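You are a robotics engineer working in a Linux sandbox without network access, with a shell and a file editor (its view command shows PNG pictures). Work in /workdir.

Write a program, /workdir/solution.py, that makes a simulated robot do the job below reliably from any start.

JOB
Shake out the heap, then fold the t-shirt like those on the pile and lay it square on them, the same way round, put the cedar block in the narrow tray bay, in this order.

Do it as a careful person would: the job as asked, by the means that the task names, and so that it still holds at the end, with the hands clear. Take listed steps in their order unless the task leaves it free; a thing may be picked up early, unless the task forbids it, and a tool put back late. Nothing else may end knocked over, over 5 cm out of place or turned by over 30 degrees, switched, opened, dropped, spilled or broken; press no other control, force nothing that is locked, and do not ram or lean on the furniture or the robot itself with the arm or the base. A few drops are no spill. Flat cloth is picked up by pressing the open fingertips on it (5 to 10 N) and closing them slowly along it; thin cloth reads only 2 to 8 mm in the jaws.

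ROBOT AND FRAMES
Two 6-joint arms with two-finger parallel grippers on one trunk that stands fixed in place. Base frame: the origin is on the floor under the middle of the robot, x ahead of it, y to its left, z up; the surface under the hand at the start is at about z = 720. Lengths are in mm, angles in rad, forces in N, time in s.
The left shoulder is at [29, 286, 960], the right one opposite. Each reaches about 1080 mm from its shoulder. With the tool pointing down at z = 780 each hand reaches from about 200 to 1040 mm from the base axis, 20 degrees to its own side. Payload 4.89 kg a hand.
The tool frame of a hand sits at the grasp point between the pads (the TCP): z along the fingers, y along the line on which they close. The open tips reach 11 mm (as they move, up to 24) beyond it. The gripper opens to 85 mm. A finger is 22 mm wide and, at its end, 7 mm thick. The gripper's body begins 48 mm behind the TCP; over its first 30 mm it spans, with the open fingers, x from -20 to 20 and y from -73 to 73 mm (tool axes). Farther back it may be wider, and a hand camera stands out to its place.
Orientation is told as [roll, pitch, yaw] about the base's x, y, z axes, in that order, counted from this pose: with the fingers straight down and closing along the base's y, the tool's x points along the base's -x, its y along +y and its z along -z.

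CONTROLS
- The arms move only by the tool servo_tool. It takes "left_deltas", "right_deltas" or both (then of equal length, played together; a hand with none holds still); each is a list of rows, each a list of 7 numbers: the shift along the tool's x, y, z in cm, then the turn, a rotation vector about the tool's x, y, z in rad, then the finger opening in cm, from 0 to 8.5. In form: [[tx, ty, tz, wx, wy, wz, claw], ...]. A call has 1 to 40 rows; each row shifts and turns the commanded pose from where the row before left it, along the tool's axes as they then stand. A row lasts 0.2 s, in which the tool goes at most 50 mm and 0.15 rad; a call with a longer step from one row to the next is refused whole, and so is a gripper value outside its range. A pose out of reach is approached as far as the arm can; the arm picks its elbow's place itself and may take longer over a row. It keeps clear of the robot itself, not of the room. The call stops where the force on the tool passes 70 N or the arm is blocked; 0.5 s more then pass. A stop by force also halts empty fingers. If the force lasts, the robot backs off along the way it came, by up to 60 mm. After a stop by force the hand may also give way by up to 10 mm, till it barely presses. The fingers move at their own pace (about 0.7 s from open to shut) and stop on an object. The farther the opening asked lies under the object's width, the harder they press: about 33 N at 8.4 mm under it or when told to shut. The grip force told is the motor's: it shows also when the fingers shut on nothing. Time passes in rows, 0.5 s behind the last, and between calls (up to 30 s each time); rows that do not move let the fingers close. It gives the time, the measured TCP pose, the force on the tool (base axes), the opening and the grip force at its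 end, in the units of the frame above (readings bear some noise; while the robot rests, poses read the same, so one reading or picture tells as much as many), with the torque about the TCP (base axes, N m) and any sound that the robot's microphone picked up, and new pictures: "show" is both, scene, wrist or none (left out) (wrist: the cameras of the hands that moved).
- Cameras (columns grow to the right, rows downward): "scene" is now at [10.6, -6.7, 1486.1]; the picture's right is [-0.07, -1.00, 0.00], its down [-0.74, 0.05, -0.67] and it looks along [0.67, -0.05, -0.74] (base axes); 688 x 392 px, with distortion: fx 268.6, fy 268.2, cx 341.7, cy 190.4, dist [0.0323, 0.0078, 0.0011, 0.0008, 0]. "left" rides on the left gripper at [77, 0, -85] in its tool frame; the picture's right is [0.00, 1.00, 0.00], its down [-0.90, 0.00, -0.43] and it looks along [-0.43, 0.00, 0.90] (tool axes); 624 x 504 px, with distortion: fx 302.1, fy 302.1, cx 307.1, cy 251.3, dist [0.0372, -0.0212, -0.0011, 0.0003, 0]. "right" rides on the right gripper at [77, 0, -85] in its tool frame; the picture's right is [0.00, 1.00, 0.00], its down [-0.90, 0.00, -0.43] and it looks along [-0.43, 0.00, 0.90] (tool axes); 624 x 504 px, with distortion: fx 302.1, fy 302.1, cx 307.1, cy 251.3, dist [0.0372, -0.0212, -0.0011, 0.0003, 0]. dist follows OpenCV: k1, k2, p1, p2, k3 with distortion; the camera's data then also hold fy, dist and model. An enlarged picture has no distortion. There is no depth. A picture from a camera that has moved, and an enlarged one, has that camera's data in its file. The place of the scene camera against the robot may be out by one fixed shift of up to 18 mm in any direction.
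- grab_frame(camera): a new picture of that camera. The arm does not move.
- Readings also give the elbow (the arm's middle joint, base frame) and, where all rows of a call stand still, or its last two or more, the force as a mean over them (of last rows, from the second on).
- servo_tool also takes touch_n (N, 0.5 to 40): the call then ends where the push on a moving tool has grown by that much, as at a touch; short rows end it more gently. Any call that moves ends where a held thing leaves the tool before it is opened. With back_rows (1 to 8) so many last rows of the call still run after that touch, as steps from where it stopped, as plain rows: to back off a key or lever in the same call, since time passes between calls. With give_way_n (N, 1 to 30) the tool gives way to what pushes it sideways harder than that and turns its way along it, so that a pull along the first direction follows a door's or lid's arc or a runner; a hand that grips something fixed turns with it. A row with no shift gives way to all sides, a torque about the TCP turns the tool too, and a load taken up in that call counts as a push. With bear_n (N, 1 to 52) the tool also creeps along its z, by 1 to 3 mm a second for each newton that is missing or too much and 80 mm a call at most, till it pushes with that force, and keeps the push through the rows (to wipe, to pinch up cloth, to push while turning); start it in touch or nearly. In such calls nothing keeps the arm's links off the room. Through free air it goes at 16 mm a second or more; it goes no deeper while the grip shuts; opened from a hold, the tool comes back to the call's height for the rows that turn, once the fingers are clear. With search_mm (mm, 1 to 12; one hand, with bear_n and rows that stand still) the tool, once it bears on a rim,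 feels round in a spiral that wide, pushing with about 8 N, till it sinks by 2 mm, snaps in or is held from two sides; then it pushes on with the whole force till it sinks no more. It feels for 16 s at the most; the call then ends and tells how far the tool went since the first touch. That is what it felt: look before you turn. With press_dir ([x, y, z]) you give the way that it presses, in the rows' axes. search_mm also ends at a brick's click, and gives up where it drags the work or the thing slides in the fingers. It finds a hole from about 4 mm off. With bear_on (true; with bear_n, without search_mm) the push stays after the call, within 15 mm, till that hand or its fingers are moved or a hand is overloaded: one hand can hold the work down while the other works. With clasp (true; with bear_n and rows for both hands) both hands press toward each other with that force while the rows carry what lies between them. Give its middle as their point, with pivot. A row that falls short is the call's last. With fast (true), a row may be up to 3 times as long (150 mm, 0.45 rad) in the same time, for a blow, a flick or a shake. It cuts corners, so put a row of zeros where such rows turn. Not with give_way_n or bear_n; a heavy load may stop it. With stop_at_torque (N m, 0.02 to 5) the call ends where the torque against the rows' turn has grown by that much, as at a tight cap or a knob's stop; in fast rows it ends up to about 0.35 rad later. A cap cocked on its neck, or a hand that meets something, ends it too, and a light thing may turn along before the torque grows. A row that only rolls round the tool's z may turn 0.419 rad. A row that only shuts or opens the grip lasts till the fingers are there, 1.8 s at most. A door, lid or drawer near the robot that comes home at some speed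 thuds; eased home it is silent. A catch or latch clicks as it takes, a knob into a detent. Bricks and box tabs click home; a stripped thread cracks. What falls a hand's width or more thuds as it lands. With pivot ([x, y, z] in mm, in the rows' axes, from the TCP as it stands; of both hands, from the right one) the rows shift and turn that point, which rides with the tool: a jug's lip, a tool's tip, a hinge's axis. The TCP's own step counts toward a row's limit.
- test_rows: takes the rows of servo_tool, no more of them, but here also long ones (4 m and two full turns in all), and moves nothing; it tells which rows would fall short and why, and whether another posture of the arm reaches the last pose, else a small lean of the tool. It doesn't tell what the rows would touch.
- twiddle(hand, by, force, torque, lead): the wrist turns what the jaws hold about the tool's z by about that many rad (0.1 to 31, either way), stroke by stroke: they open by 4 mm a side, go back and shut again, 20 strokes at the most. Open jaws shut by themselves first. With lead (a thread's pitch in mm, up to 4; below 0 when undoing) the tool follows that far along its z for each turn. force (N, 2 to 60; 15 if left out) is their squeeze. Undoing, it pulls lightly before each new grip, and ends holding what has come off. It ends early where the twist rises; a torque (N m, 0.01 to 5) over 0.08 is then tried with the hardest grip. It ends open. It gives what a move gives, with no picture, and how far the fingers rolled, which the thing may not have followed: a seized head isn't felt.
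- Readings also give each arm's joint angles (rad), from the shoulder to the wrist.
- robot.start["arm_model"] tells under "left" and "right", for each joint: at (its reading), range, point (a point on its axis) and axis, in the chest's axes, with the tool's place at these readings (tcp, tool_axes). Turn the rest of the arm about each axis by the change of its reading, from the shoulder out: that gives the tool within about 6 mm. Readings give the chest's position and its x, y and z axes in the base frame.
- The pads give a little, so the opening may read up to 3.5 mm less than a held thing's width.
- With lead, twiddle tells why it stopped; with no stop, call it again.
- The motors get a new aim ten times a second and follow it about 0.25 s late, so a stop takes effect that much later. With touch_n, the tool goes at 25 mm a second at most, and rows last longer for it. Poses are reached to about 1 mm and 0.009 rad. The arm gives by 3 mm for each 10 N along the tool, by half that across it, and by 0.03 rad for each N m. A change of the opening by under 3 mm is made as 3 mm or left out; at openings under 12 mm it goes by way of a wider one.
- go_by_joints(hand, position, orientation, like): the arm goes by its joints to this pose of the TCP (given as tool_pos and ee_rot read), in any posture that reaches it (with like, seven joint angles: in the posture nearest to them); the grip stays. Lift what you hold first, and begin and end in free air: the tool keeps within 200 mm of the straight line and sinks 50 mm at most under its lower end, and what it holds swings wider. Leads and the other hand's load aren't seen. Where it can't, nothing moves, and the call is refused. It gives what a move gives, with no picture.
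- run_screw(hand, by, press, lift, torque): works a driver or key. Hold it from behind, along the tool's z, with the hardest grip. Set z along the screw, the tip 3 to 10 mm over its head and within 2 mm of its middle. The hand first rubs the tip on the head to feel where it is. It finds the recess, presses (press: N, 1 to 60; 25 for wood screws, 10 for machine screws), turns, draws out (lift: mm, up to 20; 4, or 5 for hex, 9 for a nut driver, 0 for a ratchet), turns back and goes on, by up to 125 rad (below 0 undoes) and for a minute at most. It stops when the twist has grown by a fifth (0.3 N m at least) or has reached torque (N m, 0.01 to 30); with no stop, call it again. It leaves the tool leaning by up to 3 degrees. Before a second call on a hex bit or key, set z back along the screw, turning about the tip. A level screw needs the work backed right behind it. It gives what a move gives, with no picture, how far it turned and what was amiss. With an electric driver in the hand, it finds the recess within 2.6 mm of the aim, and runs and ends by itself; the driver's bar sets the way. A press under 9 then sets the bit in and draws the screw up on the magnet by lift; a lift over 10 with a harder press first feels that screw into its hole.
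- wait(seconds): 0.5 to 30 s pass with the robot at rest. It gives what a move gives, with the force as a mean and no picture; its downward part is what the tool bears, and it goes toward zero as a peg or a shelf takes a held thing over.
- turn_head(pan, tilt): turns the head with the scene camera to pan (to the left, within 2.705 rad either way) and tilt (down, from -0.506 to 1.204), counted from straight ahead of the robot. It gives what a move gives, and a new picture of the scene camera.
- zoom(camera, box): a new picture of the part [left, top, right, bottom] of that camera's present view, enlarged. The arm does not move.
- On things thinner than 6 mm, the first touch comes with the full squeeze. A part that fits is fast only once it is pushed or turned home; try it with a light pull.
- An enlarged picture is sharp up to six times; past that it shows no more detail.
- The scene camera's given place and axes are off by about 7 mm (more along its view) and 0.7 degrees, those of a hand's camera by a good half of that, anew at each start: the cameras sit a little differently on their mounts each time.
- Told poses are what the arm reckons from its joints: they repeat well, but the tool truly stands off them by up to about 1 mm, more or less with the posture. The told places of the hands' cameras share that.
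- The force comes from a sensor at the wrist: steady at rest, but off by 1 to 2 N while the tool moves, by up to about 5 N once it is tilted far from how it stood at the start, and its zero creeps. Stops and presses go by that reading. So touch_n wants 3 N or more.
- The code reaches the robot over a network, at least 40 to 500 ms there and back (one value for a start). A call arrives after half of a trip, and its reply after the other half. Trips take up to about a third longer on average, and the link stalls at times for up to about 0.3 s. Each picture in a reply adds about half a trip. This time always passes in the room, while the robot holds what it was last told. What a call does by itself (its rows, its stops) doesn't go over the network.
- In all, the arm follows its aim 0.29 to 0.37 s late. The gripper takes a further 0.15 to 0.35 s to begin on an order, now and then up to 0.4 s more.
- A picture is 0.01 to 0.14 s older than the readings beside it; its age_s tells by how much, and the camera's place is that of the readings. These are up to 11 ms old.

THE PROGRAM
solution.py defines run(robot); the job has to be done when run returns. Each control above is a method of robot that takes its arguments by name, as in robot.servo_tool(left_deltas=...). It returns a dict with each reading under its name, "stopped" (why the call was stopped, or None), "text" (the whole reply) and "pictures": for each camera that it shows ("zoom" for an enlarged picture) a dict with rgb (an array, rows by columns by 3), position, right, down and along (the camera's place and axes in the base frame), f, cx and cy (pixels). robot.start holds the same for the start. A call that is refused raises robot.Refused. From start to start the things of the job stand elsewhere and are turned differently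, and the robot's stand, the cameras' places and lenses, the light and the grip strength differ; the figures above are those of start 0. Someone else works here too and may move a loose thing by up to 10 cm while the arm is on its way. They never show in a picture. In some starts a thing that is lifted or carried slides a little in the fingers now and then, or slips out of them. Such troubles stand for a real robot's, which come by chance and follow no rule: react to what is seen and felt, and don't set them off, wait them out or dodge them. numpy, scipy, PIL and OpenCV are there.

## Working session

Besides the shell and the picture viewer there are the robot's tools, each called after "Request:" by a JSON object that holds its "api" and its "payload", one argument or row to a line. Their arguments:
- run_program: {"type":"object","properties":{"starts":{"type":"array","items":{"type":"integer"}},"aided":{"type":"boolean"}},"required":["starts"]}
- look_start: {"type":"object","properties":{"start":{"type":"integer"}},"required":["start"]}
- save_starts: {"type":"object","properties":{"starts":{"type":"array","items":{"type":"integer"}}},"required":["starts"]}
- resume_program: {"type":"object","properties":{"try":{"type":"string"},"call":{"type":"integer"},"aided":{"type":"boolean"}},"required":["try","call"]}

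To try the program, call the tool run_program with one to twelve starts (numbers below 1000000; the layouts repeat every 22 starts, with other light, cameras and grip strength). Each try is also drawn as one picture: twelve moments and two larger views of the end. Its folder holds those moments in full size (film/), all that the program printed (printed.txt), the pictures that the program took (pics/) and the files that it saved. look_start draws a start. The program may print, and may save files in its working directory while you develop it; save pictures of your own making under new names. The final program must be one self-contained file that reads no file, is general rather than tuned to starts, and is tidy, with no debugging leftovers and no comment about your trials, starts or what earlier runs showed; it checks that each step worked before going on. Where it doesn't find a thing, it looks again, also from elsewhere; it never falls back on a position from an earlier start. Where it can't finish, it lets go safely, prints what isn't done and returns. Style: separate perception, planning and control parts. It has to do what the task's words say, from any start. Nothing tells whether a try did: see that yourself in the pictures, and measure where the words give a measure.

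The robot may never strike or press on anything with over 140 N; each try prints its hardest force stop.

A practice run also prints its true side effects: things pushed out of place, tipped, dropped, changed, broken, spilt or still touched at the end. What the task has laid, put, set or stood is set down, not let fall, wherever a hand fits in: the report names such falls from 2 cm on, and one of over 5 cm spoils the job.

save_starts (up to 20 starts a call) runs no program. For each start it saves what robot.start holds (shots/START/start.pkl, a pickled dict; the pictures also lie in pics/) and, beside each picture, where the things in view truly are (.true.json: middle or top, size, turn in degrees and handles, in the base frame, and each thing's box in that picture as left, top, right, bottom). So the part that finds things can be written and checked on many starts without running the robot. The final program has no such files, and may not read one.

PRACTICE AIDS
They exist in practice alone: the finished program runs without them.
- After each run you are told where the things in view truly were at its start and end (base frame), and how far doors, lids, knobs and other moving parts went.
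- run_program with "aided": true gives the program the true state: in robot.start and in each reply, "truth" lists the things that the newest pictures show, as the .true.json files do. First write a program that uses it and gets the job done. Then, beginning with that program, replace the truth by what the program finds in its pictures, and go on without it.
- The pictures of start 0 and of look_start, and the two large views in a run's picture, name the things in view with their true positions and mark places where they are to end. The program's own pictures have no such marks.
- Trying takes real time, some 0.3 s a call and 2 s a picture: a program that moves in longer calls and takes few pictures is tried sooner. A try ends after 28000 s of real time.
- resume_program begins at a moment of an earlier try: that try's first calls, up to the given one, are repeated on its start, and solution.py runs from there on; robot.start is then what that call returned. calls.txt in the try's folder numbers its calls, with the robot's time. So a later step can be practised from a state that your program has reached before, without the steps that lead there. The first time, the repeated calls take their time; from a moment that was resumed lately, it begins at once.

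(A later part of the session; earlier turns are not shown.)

```bash
cd /workdir; cat src/c_plan.py
```

```text
# ---------------------------------------------------------------- planning

SHOULDER = {hand: np.array([60.0, 420.0 * SIDE[hand], 960.0]) for hand in HANDS}
MOUNT = {hand: np.array([29.0, 286.0 * SIDE[hand], 960.0]) for hand in HANDS}
UPPER_ARM, FOREARM, WRIST_LINK, TOOL_LENGTH = 425.0, 392.0, 100.0, 242.0
EASY_STRETCH, FULL_STRETCH, SAFE_GAP = 797.0, 810.0, 28.0
REST = {hand: Pose(np.array([470.0, 310.0 * SIDE[hand], 1050.0]), opening=85.0) for hand in HANDS}
LEFT_PARKED = Pose(np.array([330.0, 600.0, 1050.0]), 0.5, opening=85.0)
TIP_REACH, PINCH_OPENING = 22.5, 36.0
SHIRT_POINTS = np.vstack([(outline_points(SHIRT, 25) - (230, 0)) * share + (230, 0) for share in (1, 0.7, 0.4)])
FOLD_V = {"sleeve": 113.0, "hem": 105.0}
SIDE_INSET, SIDE_SLACK, SIDE_LIFT, SIDE_LEAN, SIDE_OPENING, SIDE_Z = 12.0, 14.0, 0.75, 0.5, 36.0, 8.0
SIDE_HEM_U = 440.0
CROSS_INSET, CROSS_SHORT, CROSS_LIFT, CROSS_LEAN, CROSS_OPENING, CROSS_Z = 14.0, 50.0, 0.7, 0.5, 38.0, 18.0
CARRY_V, CARRY_INSET, CARRY_OPENING, CARRY_LEAN, CARRY_END, CARRY_Z, CARRY_LEAD = 78.0, 20.0, 56.0, 0.4, 27.0, 34.0, 35.0
TRAY_HOLD_Z, UPRIGHT_REACH, NEAREST_REACH, WALL_ROOM, HOVER = TABLE_Z + 30, 893.0, 292.0, 215.0, 70.0
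BLOCK_HOLD_Z, BLOCK_LIFT = TABLE_Z + 20, 27.0


def distance_from(hand, xy):
    return np.linalg.norm(np.asarray(xy)[..., :2] - SHOULDER[hand][:2], axis=-1)


def bearing(hand, xy):
    return angle_of(np.asarray(xy)[:2] - SHOULDER[hand][:2])


def wrist_points(hand, point, lean):
    """The three wrist joints from the hand inward and the normal of the arm's plane; lean may be a stack."""
    tilt = np.linalg.norm(lean, axis=-1, keepdims=True)
    fingers = np.concatenate([lean * np.sinc(tilt / np.pi), -np.cos(tilt)], -1)
    centre = point - TOOL_LENGTH * fingers
    x, y, _ = np.moveaxis(centre - SHOULDER[hand], -1, 0)
    swing = np.arctan2(y, x) + SIDE[hand] * np.arcsin(134 / np.maximum(np.hypot(x, y), 140))
    normal = np.stack([-np.sin(swing), np.cos(swing), 0 * swing], -1)
    link = np.cross(fingers, normal)
    inner = centre - WRIST_LINK * link / np.linalg.norm(link, axis=-1, keepdims=True)
    return centre, inner, inner + 127 * SIDE[hand] * normal, normal


def stretch(hand, point, lean):
    return np.linalg.norm(wrist_points(hand, point, lean)[2] - SHOULDER[hand], axis=-1)


def reaches(hand, pose, limit=FULL_STRETCH):
    return stretch(hand, pose.point, pose.lean) <= limit + 0.5


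def leaned_to_reach(hand, pose, way=None, limit=EASY_STRETCH, most=1.45):
    """The pose with just as much more lean, outward or the given way, as the arm needs to get there."""
    if stretch(hand, pose.point, pose.lean) <= limit:
        return pose
    leans = pose.lean + np.arange(0, 1.5, 0.005)[:, None] * (heading(bearing(hand, pose.xy)) if way is None else way)
    leans = leans[np.linalg.norm(leans, axis=1) <= max(most, norm(pose.lean) + 1e-6)]
    return pose.but(lean=leans[np.argmin(np.maximum(stretch(hand, pose.point, leans), limit))])


def shelf_gap(hand, point, lean, mat):
    """The room between the wrist and the wall shelf."""
    centre, inner, outer, _ = wrist_points(hand, point, lean)
    joints = np.stack([centre + (centre - point) / 8, centre, inner + 0.4 * (inner - centre), outer])
    before, below = SHELF_X - mat.local(joints[..., :2])[..., 0], SHELF_Z - joints[..., 2]
    return np.where(np.minimum(before, below) > 0, np.hypot(before, below), np.maximum(before, below)).min(axis=0) - 52


def ducked(hand, pose, mat, room=15.0):
    """The pose, leaned toward the wall by as much as keeps the wrist clear of the shelf."""
    if mat is None or shelf_gap(hand, pose.point, pose.lean, mat) >= room:
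        return pose
    leans = pose.lean + np.arange(0, 1.2, 0.01)[:, None] * heading(mat.angle)
    return pose.but(lean=leans[np.argmax(np.minimum(shelf_gap(hand, pose.point, leans, mat), room))])


def off_body(hand, pose, room=295.0):
    """The pose with as much less lean as keeps the wrist away from the arm's mount on the trunk."""
    leans = np.linspace(1, 0, 41)[:, None] * pose.lean
    gaps = np.linalg.norm(wrist_points(hand, pose.point, leans)[0] - MOUNT[hand], axis=1)
    return pose.but(lean=leans[np.argmax(np.minimum(gaps, room))])


def arm_spheres(hand, pose):
    """Centres and radii of spheres that cover the arm."""
    centre, inner, outer, normal = wrist_points(hand, pose.point, pose.lean)
    ahead, up, inward = np.array([normal[1], -normal[0], 0]), np.array([0, 0, 1.0]), -SIDE[hand] * normal
    span = min(norm(outer - SHOULDER[hand]), UPPER_ARM + FOREARM - 1)
    rise = np.arctan2(outer[2] - SHOULDER[hand][2], (outer - SHOULDER[hand]) @ ahead)
    rise += np.arccos(np.clip((UPPER_ARM ** 2 + span ** 2 - FOREARM ** 2) / (2 * UPPER_ARM * span), -1, 1))
    elbow = SHOULDER[hand] + UPPER_ARM * (np.cos(rise) * ahead + np.sin(rise) * up)
    axes, width = pose.axes, 12 + pose.opening / 2

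    def tool(*offset):
        return pose.point + axes @ offset

    links = [(SHOULDER[hand] + 138 * inward, elbow + 138 * inward, 62), (elbow, outer, 52), (outer, inner, 52),
             (inner + 0.4 * (inner - centre), centre, 50), (tool(0, 0, -TOOL_LENGTH - 30), tool(0, 0, -90), 48),
             (tool(0, -width, -45), tool(0, width, -45), 30), (tool(77, 0, -85), tool(50, 0, -120), 32)]
    return np.vstack([np.linspace(a, b, 9) for a, b, _ in links]), np.repeat([radius for *_, radius in links], 9)


def clearance(poses):
    """The gap between the two arms."""
    (a, radii_a), (b, radii_b) = (arm_spheres(hand, leaned_to_reach(hand, poses[hand])) for hand in HANDS)
    return float((np.linalg.norm(a[:, None] - b, axis=2) - radii_a[:, None] - radii_b).min())


def way_clearance(now, legs):
    least = np.inf
    for leg in legs:
        then = {**now, **leg}
        least = min(least, *(clearance({h: now[h].toward(then[h], k) for h in HANDS}) for k in np.linspace(0.1, 1, 10)))
        now = then
    return least


def lifted(pose):
    return pose.raised(TABLE_Z + 110 - pose.point[2]) if pose.point[2] < TABLE_Z + 100 else pose


def rests_beside(place):
    """Where each hand waits while the other works at this place."""
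    return {hand: pose.but(point=pose.point + (0, SIDE[hand] * max(1.9 * SIDE[hand] * place[1] - 310, 0), 0))
            for hand, pose in REST.items()}


def way_out(hand, pose, rests):
    """Legs that take one empty hand up and back to its own side."""
    return [{hand: lifted(pose)}, {hand: rests[hand].but(opening=pose.opening)}]


def free_route(now, goals, free_hands, rests):
    """Legs that take the hands to their goals without the arms meeting; free hands rise first and may step aside."""
    up = {hand: lifted(now[hand]) for hand in free_hands if lifted(now[hand]) is not now[hand]}
    rest = {hand: rests[hand].but(opening=now[hand].opening) for hand in free_hands}
    one_by_one = [{hand: pose} for hand, pose in goals.items()]
    ends = [[goals], [{**rest, **goals}], one_by_one, one_by_one[::-1]]
    starts = [[up], [up, rest]] + [way_out(hand, now[hand], rests) + [{h: up[h] for h in up if h != hand}] for hand in free_hands]
    routes = [[leg for leg in start + end if leg] for start in starts for end in ends]
    enough, gaps = min(SAFE_GAP, clearance(now) - 2, clearance({**now, **goals}) - 2), []
    for route in routes:
        gaps.append(way_clearance(now, route))
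        if gaps[-1] > enough:
            break
    if max(gaps) < min(enough, -12):
        raise Trouble("the arms are in each other's way")
    return routes[int(np.argmax(gaps))]


def parting_steps(now, free_hands):
    """Short steps of one empty hand, upward or level, those first that part the arms most."""
    ways = [np.array([0, 0, 1.0])] + [at_height(heading(k * np.pi / 4), 0) for k in range(8)]
    steps = [{hand: now[hand].but(point=now[hand].point + 45 * way)} for hand in free_hands
             for way in (ways if now[hand].point[2] > TABLE_Z + 88 else ways[:1])]
    steps = [step for step in steps if all(reaches(hand, pose) for hand, pose in step.items())]
    return sorted(steps, key=lambda step: -clearance({**now, **step}))


def usable_yaw(hand, xy, yaw, near=None):
    """Of the two yaws that give this line of closing, the one in the wrist's range that is nearer to the wish."""
    straight = bearing(hand, xy)
    first = straight + wrap(yaw - straight, np.pi)
    choices = [y for y in (first, first - np.pi, first + np.pi) if abs(y - straight) < 2.55]
    return min(choices, key=lambda y: abs(y - (straight if near is None else near)))


def pinch_pose(hand, xy, closing, near_yaw=None, opening=PINCH_OPENING, least_lean=0.0):
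    """Open fingertips on the table round a point, closing along the given line or as near to it as reach allows."""
    wanted, outward = usable_yaw(hand, xy, angle_of(closing) + np.pi / 2, near_yaw), bearing(hand, xy)
    for share in np.linspace(0, 1, 7):
        yaw = wanted + share * wrap(outward - wanted, np.pi)
        way = heading(outward + wrap(yaw - outward, np.pi))
        pose = leaned_to_reach(hand, Pose(at_height(xy, TABLE_Z + TIP_REACH), yaw, least_lean * way, opening), way, 792, 0.6)
        if reaches(hand, pose, EASY_STRETCH) and (norm(pose.lean) < 0.46 or share == 1):
            tilt = norm(pose.lean)
            tips = at_height(xy + way * min(8.0, 50 * tilt), TABLE_Z + 11 * np.sin(tilt))
            return pose.but(point=tips - TIP_REACH * pose.axes[:, 2])
    return None


def effort(poses):
    """A price for holding these poses: long reaches and arms close together are dear, the impossible is infinite."""
    if any(pose is None for pose in poses.values()):
        return np.inf
    price = sum(max(distance_from(hand, pose.xy) - 700, 0) ** 2 / 100 for hand, pose in poses.items())
    gap = clearance(poses) if len(poses) == 2 else np.inf
    return price + 10 * max(60 - gap, 0) if gap > 0 else np.inf


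def survey_poses(centre):
    """Two poses that look down at a place from its left and from its right."""
    middle = centre * min(1.0, 760 / norm(centre))
    ahead = angle_of(centre - (-400, 0))
    return {hand: Pose(at_height(middle + 125 * SIDE[hand] * left_of(heading(ahead)), 1160), ahead - SIDE[hand] * np.pi / 2,
                       opening=85.0) for hand in HANDS}


def look_pose(hand, xy, height, yaw=None):
    """A pose that has the place in the middle of what the hand's camera sees past its fingers."""
    yaw = bearing(hand, xy) if yaw is None else yaw
    for slant in np.arange(0.0, 0.8, 0.05):
        back = heading(bearing(hand, xy)) * height * np.tan(slant) + heading(yaw) * (0.2 * height - 77)
        pose = Pose(at_height(xy - back, TABLE_Z + height - 85), yaw, heading(bearing(hand, xy)) * slant, 85.0)
        if reaches(hand, pose, EASY_STRETCH):
            return pose
    return None


def calibration_poses(centre):
    """Views of the mat from different sides and heights."""
    ahead = angle_of(centre - (-400, 0))
    frame = Frame(centre * min(1.0, 760 / norm(centre)), ahead)
    views = [survey_poses(centre)]
    for x, y, z, turn in ((-110, 125, 960, 0.0), (0, 185, 1100, 1.3)):
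        views.append({hand: Pose(at_height(frame.world((x, y * SIDE[hand])), z), ahead + turn * SIDE[hand], opening=85.0)
                      for hand in HANDS})
    return [{hand: pose for hand, pose in view.items() if distance_from(hand, pose.xy) < 930} for view in views]


def table_of(mat):
    return Box(mat.world((np.mean(TABLE_X), np.mean(TABLE_Y))), mat.angle, np.ptp(TABLE_X), np.ptp(TABLE_Y))


def choose_work_frame(mat, tray, block):
    """Where the shirt is to lie flat, hem toward the robot: on the table, clear of things, and in both arms' reach.

    Where there is no such place, it lies about straight, the block makes room, and a corner of the hem is left to one hand.
    """
    rim, table = outline_points(SHIRT, 25), table_of(mat)

    def price(frame, block):
        edge = frame.world(rim)
        total = 6 * max(table.distance(edge).max() + 45, 0) ** 2 + 6 * max(45 - tray.distance(edge).min(), 0) ** 2
        total += 4 * max(50 - gap_to_shirt(block, frame), 0) ** 2
        for hand in HANDS:
            needs = np.array([(450, 158, 860), (450, -158, 880), (150, 225, 880), (150, 0, 920), (0, 156, 990), (90, 250, 930)])
            far = distance_from(hand, frame.world(needs[:, :2] * (1, -SIDE[hand])))
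            total += (np.maximum(far - needs[:, 2], 0) ** 2).sum()
        return total + (40 * wrap(frame.angle - np.pi)) ** 2 + 0.005 * norm(frame.world((230, 0)) - mat.origin) ** 2

    frames = [Frame(mat.world((x, y)) - 230 * heading(angle), angle) for x in range(-60, 201, 15)
              for y in range(-160, 201, 15) for angle in np.pi + np.arange(-1.2, 1.21, 0.1)]
    best = min(frames, key=lambda frame: price(frame, block))
    if price(best, block) < 45000:
        return best
    straight = [frame for frame in frames if abs(frame.angle - np.pi) < 0.35 and table.distance(frame.world(SHIRT)).max() < -20]
    return min(straight, key=lambda frame: price(frame, None), default=best)


def gap_to_shirt(block, frame):
    """How far the block lies from a shirt that is flat in this frame."""
    return np.inf if block is None else float(block.distance(frame.world(SHIRT_POINTS)).min())


def choose_parking(block, work, table, tray, heap):
    """A spot far from the work place, to which the right hand can carry the block past the heap and the tray."""
    def worth(spot):
        way = np.linspace(block.origin, spot, 30)
        free = np.linalg.norm(way - heap, axis=1).min() > 150 and tray.distance(way).min() > 120
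        return norm(spot - work.world((230, 0))) * (free and 400 < distance_from("right", spot) < UPRIGHT_REACH - 15)

    return max((table.world((x, y)) for x in range(-300, 301, 20) for y in np.arange(WALL_ROOM - table.width / 2, 481, 20)), key=worth)


def choose_lane(work, table):
    """The line across the work place, directed to the left, along which either hand can trail the shirt."""
    def price(lane):
        far = np.array([distance_from(hand, lane.world(SIDE[hand] * np.array([(-160, 0), (340, 0)]))) for hand in HANDS])
        total = (np.maximum(far - 1020, 0) ** 2).sum() + (np.maximum(table.distance(lane.world([(230, 0), (-230, 0)])) + 110, 0) ** 2).sum()
        return total + 0.01 * norm(lane.origin - work.world((270, 0))) ** 2 + (10 * (lane.angle - work.angle + np.pi / 2)) ** 2

    return min((Frame(work.world((270 + u, v)), work.angle - np.pi / 2 + turn) for u in range(0, 201, 20)
                for v in range(-200, 201, 20) for turn in np.linspace(-1.2, 1.2, 17)), key=price)


def choose_changing_place(work, table, tray, span):
    """Where the hem can lie pointing at the robot, its corners in both hands' reach and the shirt to its left, if anywhere."""
    def price(middle):
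        corners = middle + np.outer((-0.5, 0.5), span * heading(work.angle))
        total = sum((np.maximum(distance_from(hand, corners) - 800, 0) ** 2).sum() for hand in HANDS)
        total += 30 * max(table.distance(corners).max() + 40, 0) ** 2 + 30 * max(70 - tray.distance(corners).min(), 0) ** 2
        return total + 0.3 * norm(middle - work.world((265, 110))) ** 2

    middle = min((work.world((u, v)) for u in range(220, 341, 10) for v in range(-20, 181, 10)), key=price)
    return middle if table.distance(middle - 300 * left_of(heading(work.angle))) < -60 else None


def chord_poses(now, middle, z, direction, span, lean=np.zeros(2), apart=0.0):
    """Both hands round a middle, the left one in that direction, their yaws turned along with the line between them."""
    turn, poses = wrap(angle_of(direction) - angle_of(now["left"].xy - now["right"].xy)), {}
    for hand in HANDS:
        xy = middle + SIDE[hand] * direction * span / 2
        yaw = np.clip(now[hand].yaw + turn, bearing(hand, xy) - 2.7, bearing(hand, xy) + 2.7)
        poses[hand] = Pose(at_height(xy, z), yaw, lean - apart * SIDE[hand] * direction)
    return poses


def plan_hand_change(now, middle, line, span):
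    """Legs that turn the hanging shirt and set its held edge down along this line, the arms clear of each other."""
    across, plans = left_of(line), []
    for aside, share in ((200, 1.0), (160, 1.0), (160, 0.7), (110, 0.7), (60, 0.6)):
        turned = heading(angle_of(across) - share * np.pi / 2)
        legs = [chord_poses(now, middle + aside * part * across, z, way, span, lean * across + 0.3 * line)
                for part, z, way, lean in ((1, 1200, turned, 0.0), (0.75, 960, line, 0.2), (0, TABLE_Z + 34, line, 0.5))]
        plans.append((min(way_clearance(now, legs), SAFE_GAP), legs))
    return max(plans, key=lambda plan: plan[0])[1]


def fold_arc(hand, start, end, lift, lean, count):
    """Poses that carry the fingertips from a pinch over to an end point along half an ellipse, leaning as they go."""
    poses, tips = [], start.point + TIP_REACH * start.axes[:, 2]
    for turn in np.linspace(0, np.pi, count + 1)[1:]:
        point = tips + (end - tips) * (1 - np.cos(turn)) / 2 + (0, 0, lift * np.sin(turn))
        pose = leaned_to_reach(hand, Pose(point + (0, 0, TIP_REACH), start.yaw, start.lean + lean * turn / np.pi))
        poses.append(pose.but(point=point - TIP_REACH * pose.axes[:, 2]))
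    return poses


def side_spots(cloth, frame, side):
    """Where to pinch the sleeve and the hem on one side of the shirt."""
    out = side * left_of(heading(frame.angle))
    edges = [cloth.edge_along(frame.world((u, 0)), out) for u in range(80, 171, 5)]
    tip = max(edges, key=lambda xy: xy @ out - 0.25 * abs(frame.local(xy)[0] - 140))
    inward = unit(cloth.points[np.linalg.norm(cloth.points - tip, axis=1) < 40].mean(axis=0) - tip)
    return {"sleeve": tip + (SIDE_INSET + 6) * inward, "hem": cloth.edge_along(frame.world((SIDE_HEM_U, 0)), out) - SIDE_INSET * out}


def side_arc(hand, pose, spots, part, frame, out, lean=SIDE_LEAN):
    """Poses that turn one pinched part of the side over."""
    radius = (spots[part] - frame.origin) @ out - FOLD_V[part]
    end = at_height(spots[part] - (2 * radius - SIDE_SLACK) * out, TABLE_Z + SIDE_Z)
    return fold_arc(hand, pose, end, SIDE_LIFT * radius, lean * out, 12)


def plan_side_fold(spots, frame, out):
    """Pinches and legs with which two hands turn a side over, the one at the hem leaning out of the way, if they can."""
    plans = []
    for near in HANDS:
        far = OTHER[near]
        for away, over in ((0.0, 1), (0.15, 1), (0.3, 1), (0.3, 0.4), (0.45, 0.4), (0.45, 0)):
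            poses = {near: pinch_pose(near, spots["hem"], out, None, SIDE_OPENING, away),
                     far: pinch_pose(far, spots["sleeve"], out, None, SIDE_OPENING)}
            if np.isinf(effort(poses)):
                continue
            legs = [{near: a, far: b} for a, b in zip(side_arc(near, poses[near], spots, "hem", frame, out),
                                                      side_arc(far, poses[far], spots, "sleeve", frame, out, SIDE_LEAN * over))]
            hover = {hand: pose.raised(HOVER) for hand, pose in poses.items()}
            drawn_back = {hand: pose.but(point=pose.point - 35 * pose.axes[:, 2]) for hand, pose in legs[-1].items()}
            gap = min(map(clearance, [hover] + legs[2::3] + [drawn_back]))
            if gap > 5 and all(reaches(hand, pose) for hand, pose in legs[-1].items()):
                plans.append((effort(poses) + 400 * away + 100 * (1 - over) + 40 * max(SAFE_GAP - gap, 0), poses, legs))
    return min(plans, key=lambda plan: plan[0])[1:] if plans else None


def plan_side_stroke(spots, part, frame, out):
    """The pinch and the legs with which the nearer hand turns one part of a side over."""
    hand = min(HANDS, key=lambda h: distance_from(h, spots[part]))
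    pose = pinch_pose(hand, spots[part], out, None, SIDE_OPENING)
    if pose is None:
        raise Trouble("a side of the shirt is out of reach")
    return {hand: pose}, [{hand: at} for at in side_arc(hand, pose, spots, part, frame, out)]


def plan_cross_fold(held, strip):
    """Legs that draw the strip toward the robot to bring its collar into reach, and legs that then turn its hem over."""
    up, plans = heading(strip.angle), []
    for drawn in range(0, 211, 10):
        starts = {hand: pose.but(point=pose.point + at_height(-drawn * up, 20 * (drawn > 0))) for hand, pose in held.items()}
        ends = {hand: at_height(strip.world((strip.length / 2 - CROSS_SHORT - drawn, 78 * SIDE[hand])), TABLE_Z + CROSS_Z) for hand in HANDS}
        far = max(distance_from(hand, end) for hand, end in ends.items())
        plans.append((0.3 * drawn + max(far, 905) + 10 * max(10 - clearance(starts), 0), drawn, starts, ends))
    _, drawn, starts, ends = min(plans, key=lambda plan: plan[0])
    arcs = [fold_arc(hand, starts[hand], ends[hand], CROSS_LIFT * strip.length / 2, -CROSS_LEAN * up, 18) for hand in HANDS]
    return [{hand: pose.raised(20) for hand, pose in held.items()}, starts] * (drawn > 0), [dict(zip(HANDS, pair)) for pair in zip(*arcs)]


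def plan_lay(held, pile, length):
    """Legs that lift a packet by its fold, trail it over the pile's collar end and lay it down, and their price."""
    way, span = -heading(pile.angle), norm(held["left"].xy - held["right"].xy) + 3
    start, chord = (held["left"].xy + held["right"].xy) / 2, unit(held["left"].xy - held["right"].xy)
    top, plans = PILE_Z + length + 40, []
    for apart in (0.0, 0.15, 0.3):
        def over_pile(along, z, lean=0.0):
            return chord_poses(held, pile.origin + along * way, z, left_of(way), span, -lean * way, apart)

        end = length / 2 - CARRY_END
        ends = (over_pile(end, PILE_Z + CARRY_Z, lean) for lean in np.linspace(CARRY_LEAN, 0, 5))
        down = next((poses for poses in ends if all(reaches(hand, poses[hand], EASY_STRETCH) for hand in HANDS)),
                    over_pile(end, PILE_Z + CARRY_Z))
        legs = [chord_poses(held, start - along * left_of(chord), z, chord, span, apart=apart * share)
                for along, z, share in ((45, TABLE_Z + 150, 0.5), (70, top, 1))]
        legs += [over_pile(-length / 2 - CARRY_LEAD, top), over_pile(-length / 2 - 6, PILE_Z + length), down]
        gap = way_clearance(held, legs)
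        if gap > -5 and all(reaches(hand, leaned_to_reach(hand, leg[hand], most=1.0)) for leg in legs for hand in HANDS):
            plans.append((1000 * apart + 40 * max(12 - gap, 0), legs))
    return min(plans, key=lambda plan: plan[0]) if plans else (np.inf, None)


def packet_pinches(packet):
    """Both hands on the packet's fold."""
    return {hand: pinch_pose(hand, packet.world((CARRY_INSET - packet.length / 2, CARRY_V * SIDE[hand])), heading(packet.angle),
                             packet.angle - SIDE[hand] * np.pi / 2, CARRY_OPENING) for hand in HANDS}


@dataclass(frozen=True)
class TrayGrip:
    """Where the right hand holds the outer wall of the tray's narrow bay, and its twist against the tray."""
    spot: np.ndarray
    twist: float

    def pose(self, tray):
        return Pose(at_height(tray.world(self.spot), TRAY_HOLD_Z), tray.angle + self.twist)

    def held(self, tray, pose):
        """The tray as it stands when the hand is at this pose."""
        angle = pose.yaw - self.twist
        return replace(tray, origin=Frame(pose.xy, angle).world(-self.spot), angle=angle)


class TrayTrip:
    """Plans how the tray slides and turns to a place where both hands can lay the packet on its pile."""
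    STEP, TURN, START = 15.0, 0.14, (30, 16, 4)

    def __init__(self, mat, tray, pile, packet, block):
        self.mat, self.table, self.tray, self.pile, self.packet = mat, table_of(mat), tray, pile, packet
        self.things = np.vstack([outline_points(box.corners(), 20) for box in (packet, block) if box] + [packet.origin])
        self.angles = tray.angle + self.TURN * (np.arange(61) - self.START[0])
        self.spots = tray.origin + self.STEP * (np.moveaxis(np.indices((33, 50)), 0, -1) - self.START[1:]) @ mat.axes
        self.hold = min((np.array([2 - TRAY_SIZE[0] / 2, y]) for y in range(-95, 96, 5)),
                        key=lambda at: abs(at[1]) + 20 * max(NEAREST_REACH - distance_from("right", tray.world(at)), 0))
        self.nearest = min(distance_from("right", tray.world(self.hold)) - 6, 330)
        self.wall_side = min(mat.local(tray.world(self.hold))[1] - 10, TABLE_Y[0] + WALL_ROOM)

    def room(self, spots, angle):
        """For the tray at these spots: its gap to the things on the table, and how far inside the edge its middle is."""
        shape = replace(self.tray, origin=np.zeros(2), angle=angle)
        return shape.distance(self.things - spots[..., None, :]).min(axis=-1), -self.table.distance(spots)

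    def is_free(self, spots, angle, twist):
        """Whether the tray has room at these spots and the hand can hold it there."""
        at, (gap, footing) = Frame(np.zeros(2), angle), self.room(spots, angle)
        offset = spots + at.world(self.hold) - SHOULDER["right"][:2]
        far, roll = np.linalg.norm(offset, axis=-1), angle + twist - np.arctan2(offset[..., 1], offset[..., 0])
        to_wall = self.mat.local(spots[..., None, :] + at.world(Box(np.zeros(2), 0, *TRAY_SIZE).corners()))[..., 1].min(axis=-1)
        return ((gap > 12) & (footing > 80) & (far > self.nearest) & (far < UPRIGHT_REACH + 5) & (np.abs(roll) < 2.7)
                & (to_wall > TABLE_Y[0] + 15) & (self.mat.local(spots + at.world(self.hold))[..., 1] > self.wall_side))

    def prices(self, angle):
        """How badly the tray stands for the lay at each spot."""
        at, (gap, footing) = Frame(np.zeros(2), angle), self.room(self.spots, angle)
        turn, middle = wrap(angle - self.packet.angle - np.pi), self.tray.local(self.pile.origin)
        price = np.maximum(170 - footing, 0) ** 2 / 8 + 300 * turn ** 2
        for hand in HANDS:
            for along, easy in ((-110, 780), (160, 860)):
                far = distance_from(hand, self.spots + at.world(middle + (along, -CARRY_V * SIDE[hand])))
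                price += np.maximum(far - easy, 0) ** 2 / 12
        return np.where((gap > 28) & (footing > 95) & (-0.9 < turn < 1.2), price, np.inf)

    def steps_from_start(self, twist):
        """For each turn and spot, the number of steps that take the tray there."""
        free = np.array([self.is_free(self.spots, angle, twist) for angle in self.angles])
        steps = np.full(free.shape, np.inf)
        steps[self.START] = 0
        for _ in range(80):
            steps = np.minimum(steps, np.where(free, minimum_filter(steps, 3, mode="nearest") + 1, np.inf))
        return steps

    def station(self, cell):
        return replace(self.tray, origin=self.spots[cell[1:]], angle=self.angles[cell[0]])

    def route(self, steps, cell, twist):
        """The few stations, joined by straight moves, that lead from the start to this cell."""
        cells = [cell]
        while steps[cells[-1]] > 0:
            near = [tuple(np.clip(np.add(cells[-1], k) - 1, 0, np.subtract(steps.shape, 1))) for k in np.ndindex(3, 3, 3)]
            cells.append(min(near, key=lambda c: steps[c] + norm(np.subtract(c, self.START)) / 200))
        way, stations = [self.station(c) for c in cells], [self.tray]
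        way.pop()
        while way:
            straight = (k for k, goal in enumerate(way)
                        if all(self.is_free(at.origin, at.angle, twist) for at in between(stations[-1], goal)))
            k = next(straight, len(way) - 1)
            stations, way = stations + [way[k]], way[:k]
        return stations

    @staticmethod
    def candidates(totals):
        """Some of the cheapest cells of all, and the cheapest for each turn."""
        cells = [np.unravel_index(k, totals.shape) for k in np.argsort(totals, axis=None)[:90:6]]
        cells += [(turn, *np.unravel_index(np.argmin(layer), layer.shape)) for turn, layer in enumerate(totals)]
        return [cell for cell in cells if np.isfinite(totals[cell])]

    def plan(self):
        """The tray's stations, and the hand's grip on it."""
        held, prices, choices = packet_pinches(self.packet), np.array([self.prices(angle) for angle in self.angles]), []
        if np.isinf(effort(held)):
            raise Trouble("the folded shirt is out of reach")
        middle = np.pi / 2 + np.pi * np.round((bearing("right", self.tray.origin) - self.tray.angle - np.pi / 2) / np.pi)
        for twist in middle + np.array([-np.pi, 0, np.pi]):
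            steps = self.steps_from_start(twist)
            totals = prices + 4 * steps
            for cell in self.candidates(totals):
                pile = self.pile.carried(self.tray, self.station(cell))
                choices.append((totals[cell] + plan_lay(held, pile, self.packet.length)[0], steps, cell, twist))
        price, *best = min(choices, key=lambda choice: choice[0], default=(np.inf,))
        if np.isinf(price):
            raise Trouble("the tray cannot be brought into both hands' reach")
        return self.route(*best), TrayGrip(self.hold, best[2])


def block_hold(hand, block, near_yaw):
    """A hand round the block's ends."""
    return Pose(at_height(block.origin, BLOCK_HOLD_Z), usable_yaw(hand, block.origin, block.angle + np.pi / 2, near_yaw), opening=85.0)


def bay_of(tray):
    return Box(tray.world((-BAY_OFFSET, 0)), tray.angle + np.pi / 2, TRAY_SIZE[1] - 15, BAY_WIDTH)


def place_in_bay(tray):
    """The spot nearest to the bay's middle where the right hand can set the block down."""
    spots = [bay_of(tray).world((along, 0)) for along in (0, 20, -20, 40, -40, 55, -55)]
    return min(spots, key=lambda xy: max(distance_from("right", xy) + 10 - UPRIGHT_REACH, NEAREST_REACH + 5 - distance_from("right", xy), 0))
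```

```bash
cd /workdir; cat src/a_base.py; cat dev/ed.py; cat dev/ends.py; cat dev/mockall.sh
```

```text
"""Shake out a heaped t-shirt, fold it, lay it on the pile, then put the cedar block in the tray's narrow bay.

Parts: geometry, perception (pictures to places), planning (places to poses), control (poses to robot calls)
and the job that ties them together. Lengths are in mm and angles in rad, in the base frame.
"""
from dataclasses import dataclass, field, replace

import cv2
import numpy as np
from scipy.ndimage import binary_fill_holes, map_coordinates, minimum_filter
from scipy.optimize import least_squares, minimize
from scipy.spatial.transform import Rotation
from scipy.stats import theilslopes

TABLE_Z = 720.0
HANDS = ("left", "right")
SIDE = {"left": 1.0, "right": -1.0}
OTHER = {"left": "right", "right": "left"}

# The flat shirt: u runs from the collar to the hem, v across.
HEM_U, BODY_V = 462.0, 173.0
HALF_SHIRT = np.array([(-3, 0), (-10, 50), (37, 140), (122, 268), (194, 214), (190, BODY_V), (HEM_U, BODY_V)], float)
SHIRT = np.vstack([HALF_SHIRT, HALF_SHIRT[:0:-1] * (1, -1)])
CORNERS = {"sleeves": np.array([125.0, 262.0]), "hem": np.array([HEM_U, BODY_V])}

# The table and the wall shelf over it in the mat's frame: x away from the table's front edge, y to the left along it.
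MAT_SIZE, TABLE_X, TABLE_Y = (390.0, 360.0), (-230.0, 560.0), (-770.0, 395.0)
SHELF_X, SHELF_Z = 205.0, 1475.0
TRAY_SIZE, TRAY_RIM_Z, BAY_OFFSET, BAY_WIDTH, BAY_FLOOR_Z = (350.0, 245.0), TABLE_Z + 16, 143.0, 54.0, TABLE_Z + 4
PILE_SIZE, PILE_Z, BLOCK_SIZE = (244.0, 215.0), TABLE_Z + 45, (70.0, 30.0, 22.0)
PRINT_PLACE, CIRCLE_PLACE = np.array([-63.0, 14.0]), np.array([3.0, -10.0])


class Trouble(Exception):
    """A step did not work out."""


# ---------------------------------------------------------------- geometry

def norm(v):
    return float(np.linalg.norm(v))


def unit(v):
    return np.asarray(v, float) / (norm(v) + 1e-9)


def heading(angle):
    return np.array([np.cos(angle), np.sin(angle)])


def angle_of(v):
    return float(np.arctan2(v[1], v[0]))


def left_of(v):
    return np.array([-v[1], v[0]])


def wrap(angle, period=2 * np.pi):
    return (angle + period / 2) % period - period / 2


def at_height(xy, z):
    return np.array([xy[0], xy[1], z], float)


def rectangle(xs, ys):
    return np.array([(xs[0], ys[0]), (xs[1], ys[0]), (xs[1], ys[1]), (xs[0], ys[1])], float)


def outline_points(polygon, step):
    """Points at even steps along a closed polygon."""
    closed = np.vstack([polygon, polygon[:1]])
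    along = np.r_[0, np.cumsum(np.linalg.norm(np.diff(closed, axis=0), axis=1))]
    at = np.arange(0, along[-1], step)
    return np.c_[np.interp(at, along, closed[:, 0]), np.interp(at, along, closed[:, 1])]


@dataclass(frozen=True)
class Frame:
    """A place and a direction on the table."""
    origin: np.ndarray
    angle: float

    @property
    def axes(self):
        return np.array([heading(self.angle), left_of(heading(self.angle))])

    def world(self, local):
        return self.origin + np.asarray(local, float) @ self.axes

    def local(self, world):
        return (np.asarray(world, float) - self.origin) @ self.axes.T

    def carried(self, before, after):
        """Where this ends when it rides on something that goes from one frame to another."""
        return replace(self, origin=after.world(before.local(self.origin)), angle=self.angle + after.angle - before.angle)


@dataclass(frozen=True)
class Box(Frame):
    """A rectangle on the table, its length along the frame's direction."""
    length: float = 0.0
    width: float = 0.0

    def corners(self, margin=0.0):
        x, y = self.length / 2 + margin, self.width / 2 + margin
        return self.world(rectangle((-x, x), (-y, y)))

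    def distance(self, points):
        """How far points lie outside the box; below zero inside it."""
        over = np.abs(self.local(points)) - (self.length / 2, self.width / 2)
        return np.linalg.norm(np.maximum(over, 0), axis=-1) + np.minimum(over.max(axis=-1), 0)

    def facing(self, angle):
        """The same rectangle, told with the one of its four directions that is nearest to the angle."""
        quarters = round(wrap(angle - self.angle) / (np.pi / 2))
        size = (self.width, self.length) if quarters % 2 else (self.length, self.width)
        return Box(self.origin, wrap(self.angle + quarters * np.pi / 2), *size)


def between(a, b):
    """Frames at small steps on the straight way from one frame to another, the first left out."""
    count = 1 + int(max(norm(b.origin - a.origin) / 20, abs(b.angle - a.angle) / 0.09))
    return [Frame(a.origin + (b.origin - a.origin) * k / count, a.angle + (b.angle - a.angle) * k / count)
            for k in range(1, count + 1)]


def box_around(points):
    centre, (length, width), degrees = cv2.minAreaRect(np.asarray(points, np.float32))
    return Box(np.array(centre), np.radians(degrees), length, width)


FINGERS_DOWN = np.diag([-1.0, 1.0, -1.0])


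def leaning(lean):
    return Rotation.from_rotvec([lean[1], -lean[0], 0]).as_matrix()


@dataclass(frozen=True)
class Pose:
    """A hand: its TCP, its yaw, the lean of its fingers from straight down (a level vector) and its opening."""
    point: np.ndarray
    yaw: float = 0.0
    lean: np.ndarray = field(default_factory=lambda: np.zeros(2))
    opening: float = 0.0

    @property
    def xy(self):
        return self.point[:2]

    @property
    def axes(self):
        return leaning(self.lean) @ Rotation.from_rotvec([0, 0, self.yaw]).as_matrix() @ FINGERS_DOWN

    def but(self, **changes):
        return replace(self, **changes)

    def raised(self, height):
        return self.but(point=self.point + (0, 0, height))

    def toward(self, other, share):
        return Pose(self.point + (other.point - self.point) * share, self.yaw + (other.yaw - self.yaw) * share,
                    self.lean + (other.lean - self.lean) * share, other.opening)

    @staticmethod
    def from_axes(point, axes, opening, near_yaw):
        lean = unit(axes[:2, 2]) * np.arccos(np.clip(-axes[2, 2], -1, 1))
        yaw = angle_of((leaning(lean).T @ axes @ FINGERS_DOWN)[:2, 0])
        return Pose(point, near_yaw + wrap(yaw - near_yaw), lean, opening)


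def edit(f,*pairs):
    s=open(f).read()
    for a,b in pairs:
        assert s.count(a)==1,(f,a,s.count(a))
        s=s.replace(a,b)
    open(f,'w').write(s)
def swap(f,start,end,new):
    s=open(f).read(); assert s.count(start)==1,(start,s.count(start)); i=s.index(start); j=s.index(end,i+1) if end else len(s)
    open(f,'w').write(s[:i]+new+s[j:])
# usage: ends.py RUN cols start:bayx,bayy,turn ...   last overhead picture of the pile, with the true pile outline
exec(open('dev/ld.py').read())
import json
from PIL import Image
ims=[];labs=[]
for a in sys.argv[3:]:
    s,k=a.split(':'); bx,by,t=map(float,k.split(',')); ang=np.radians(t+90)
    pile=Box(np.array([bx,by])+168*heading(ang)+4*left_of(heading(ang)),ang,244,215)
    best=None
    for j in sorted(glob.glob(f'runs/{sys.argv[1]}_start{s}/pics/*_right.json')):
        c=json.load(open(j)); p={k:(np.array(v) if isinstance(v,list) else v) for k,v in c.items()}
        p['rgb']=np.array(Image.open(j[:-4]+'png').convert('RGB'))
        for k2,k1 in (('f','fx'),): p.setdefault(k2,p.get(k1))
        if p['position'][2]>1100 and norm(p['position'][:2]-pile.origin)<260:
            u=project(p,at_height(pile.origin,780))
            if abs(u[0]-307)<70 and u[1]<260: best=p;name=j
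    g=np.arange(-190,190,1.0); U,V=np.meshgrid(-g,-g,indexing='ij'); W=pile.world(np.dstack([U,V]))
    im=sample(best,np.dstack([W,np.full(U.shape,775.)]))[0][:,:,::-1].copy().astype(np.uint8)
    def px(p): l=pile.local(np.array(p)[...,:2]); return np.round(np.stack([190-l[...,1],190-l[...,0]],-1)).astype(np.int32)
    cv2.polylines(im,[px(pile.corners())],True,(0,255,255),1)
    ims.append(im); labs.append(s+' '+name.split('/')[-1][:3])
mont(ims,'v/l.png',int(sys.argv[2]),1.0,labs)
#!/bin/bash
cd /workdir
(timeout 560 python3 dev/mock.py 0 1 2 3 4 5 6 7 8 9 10 > /tmp/m1.txt 2>&1 &  timeout 560 python3 dev/mock.py 11 12 13 14 15 16 17 18 19 20 21 > /tmp/m2.txt 2>&1; wait); cat /tmp/m1.txt /tmp/m2.txt | cut -c1-300 | uniq | tail -80
```

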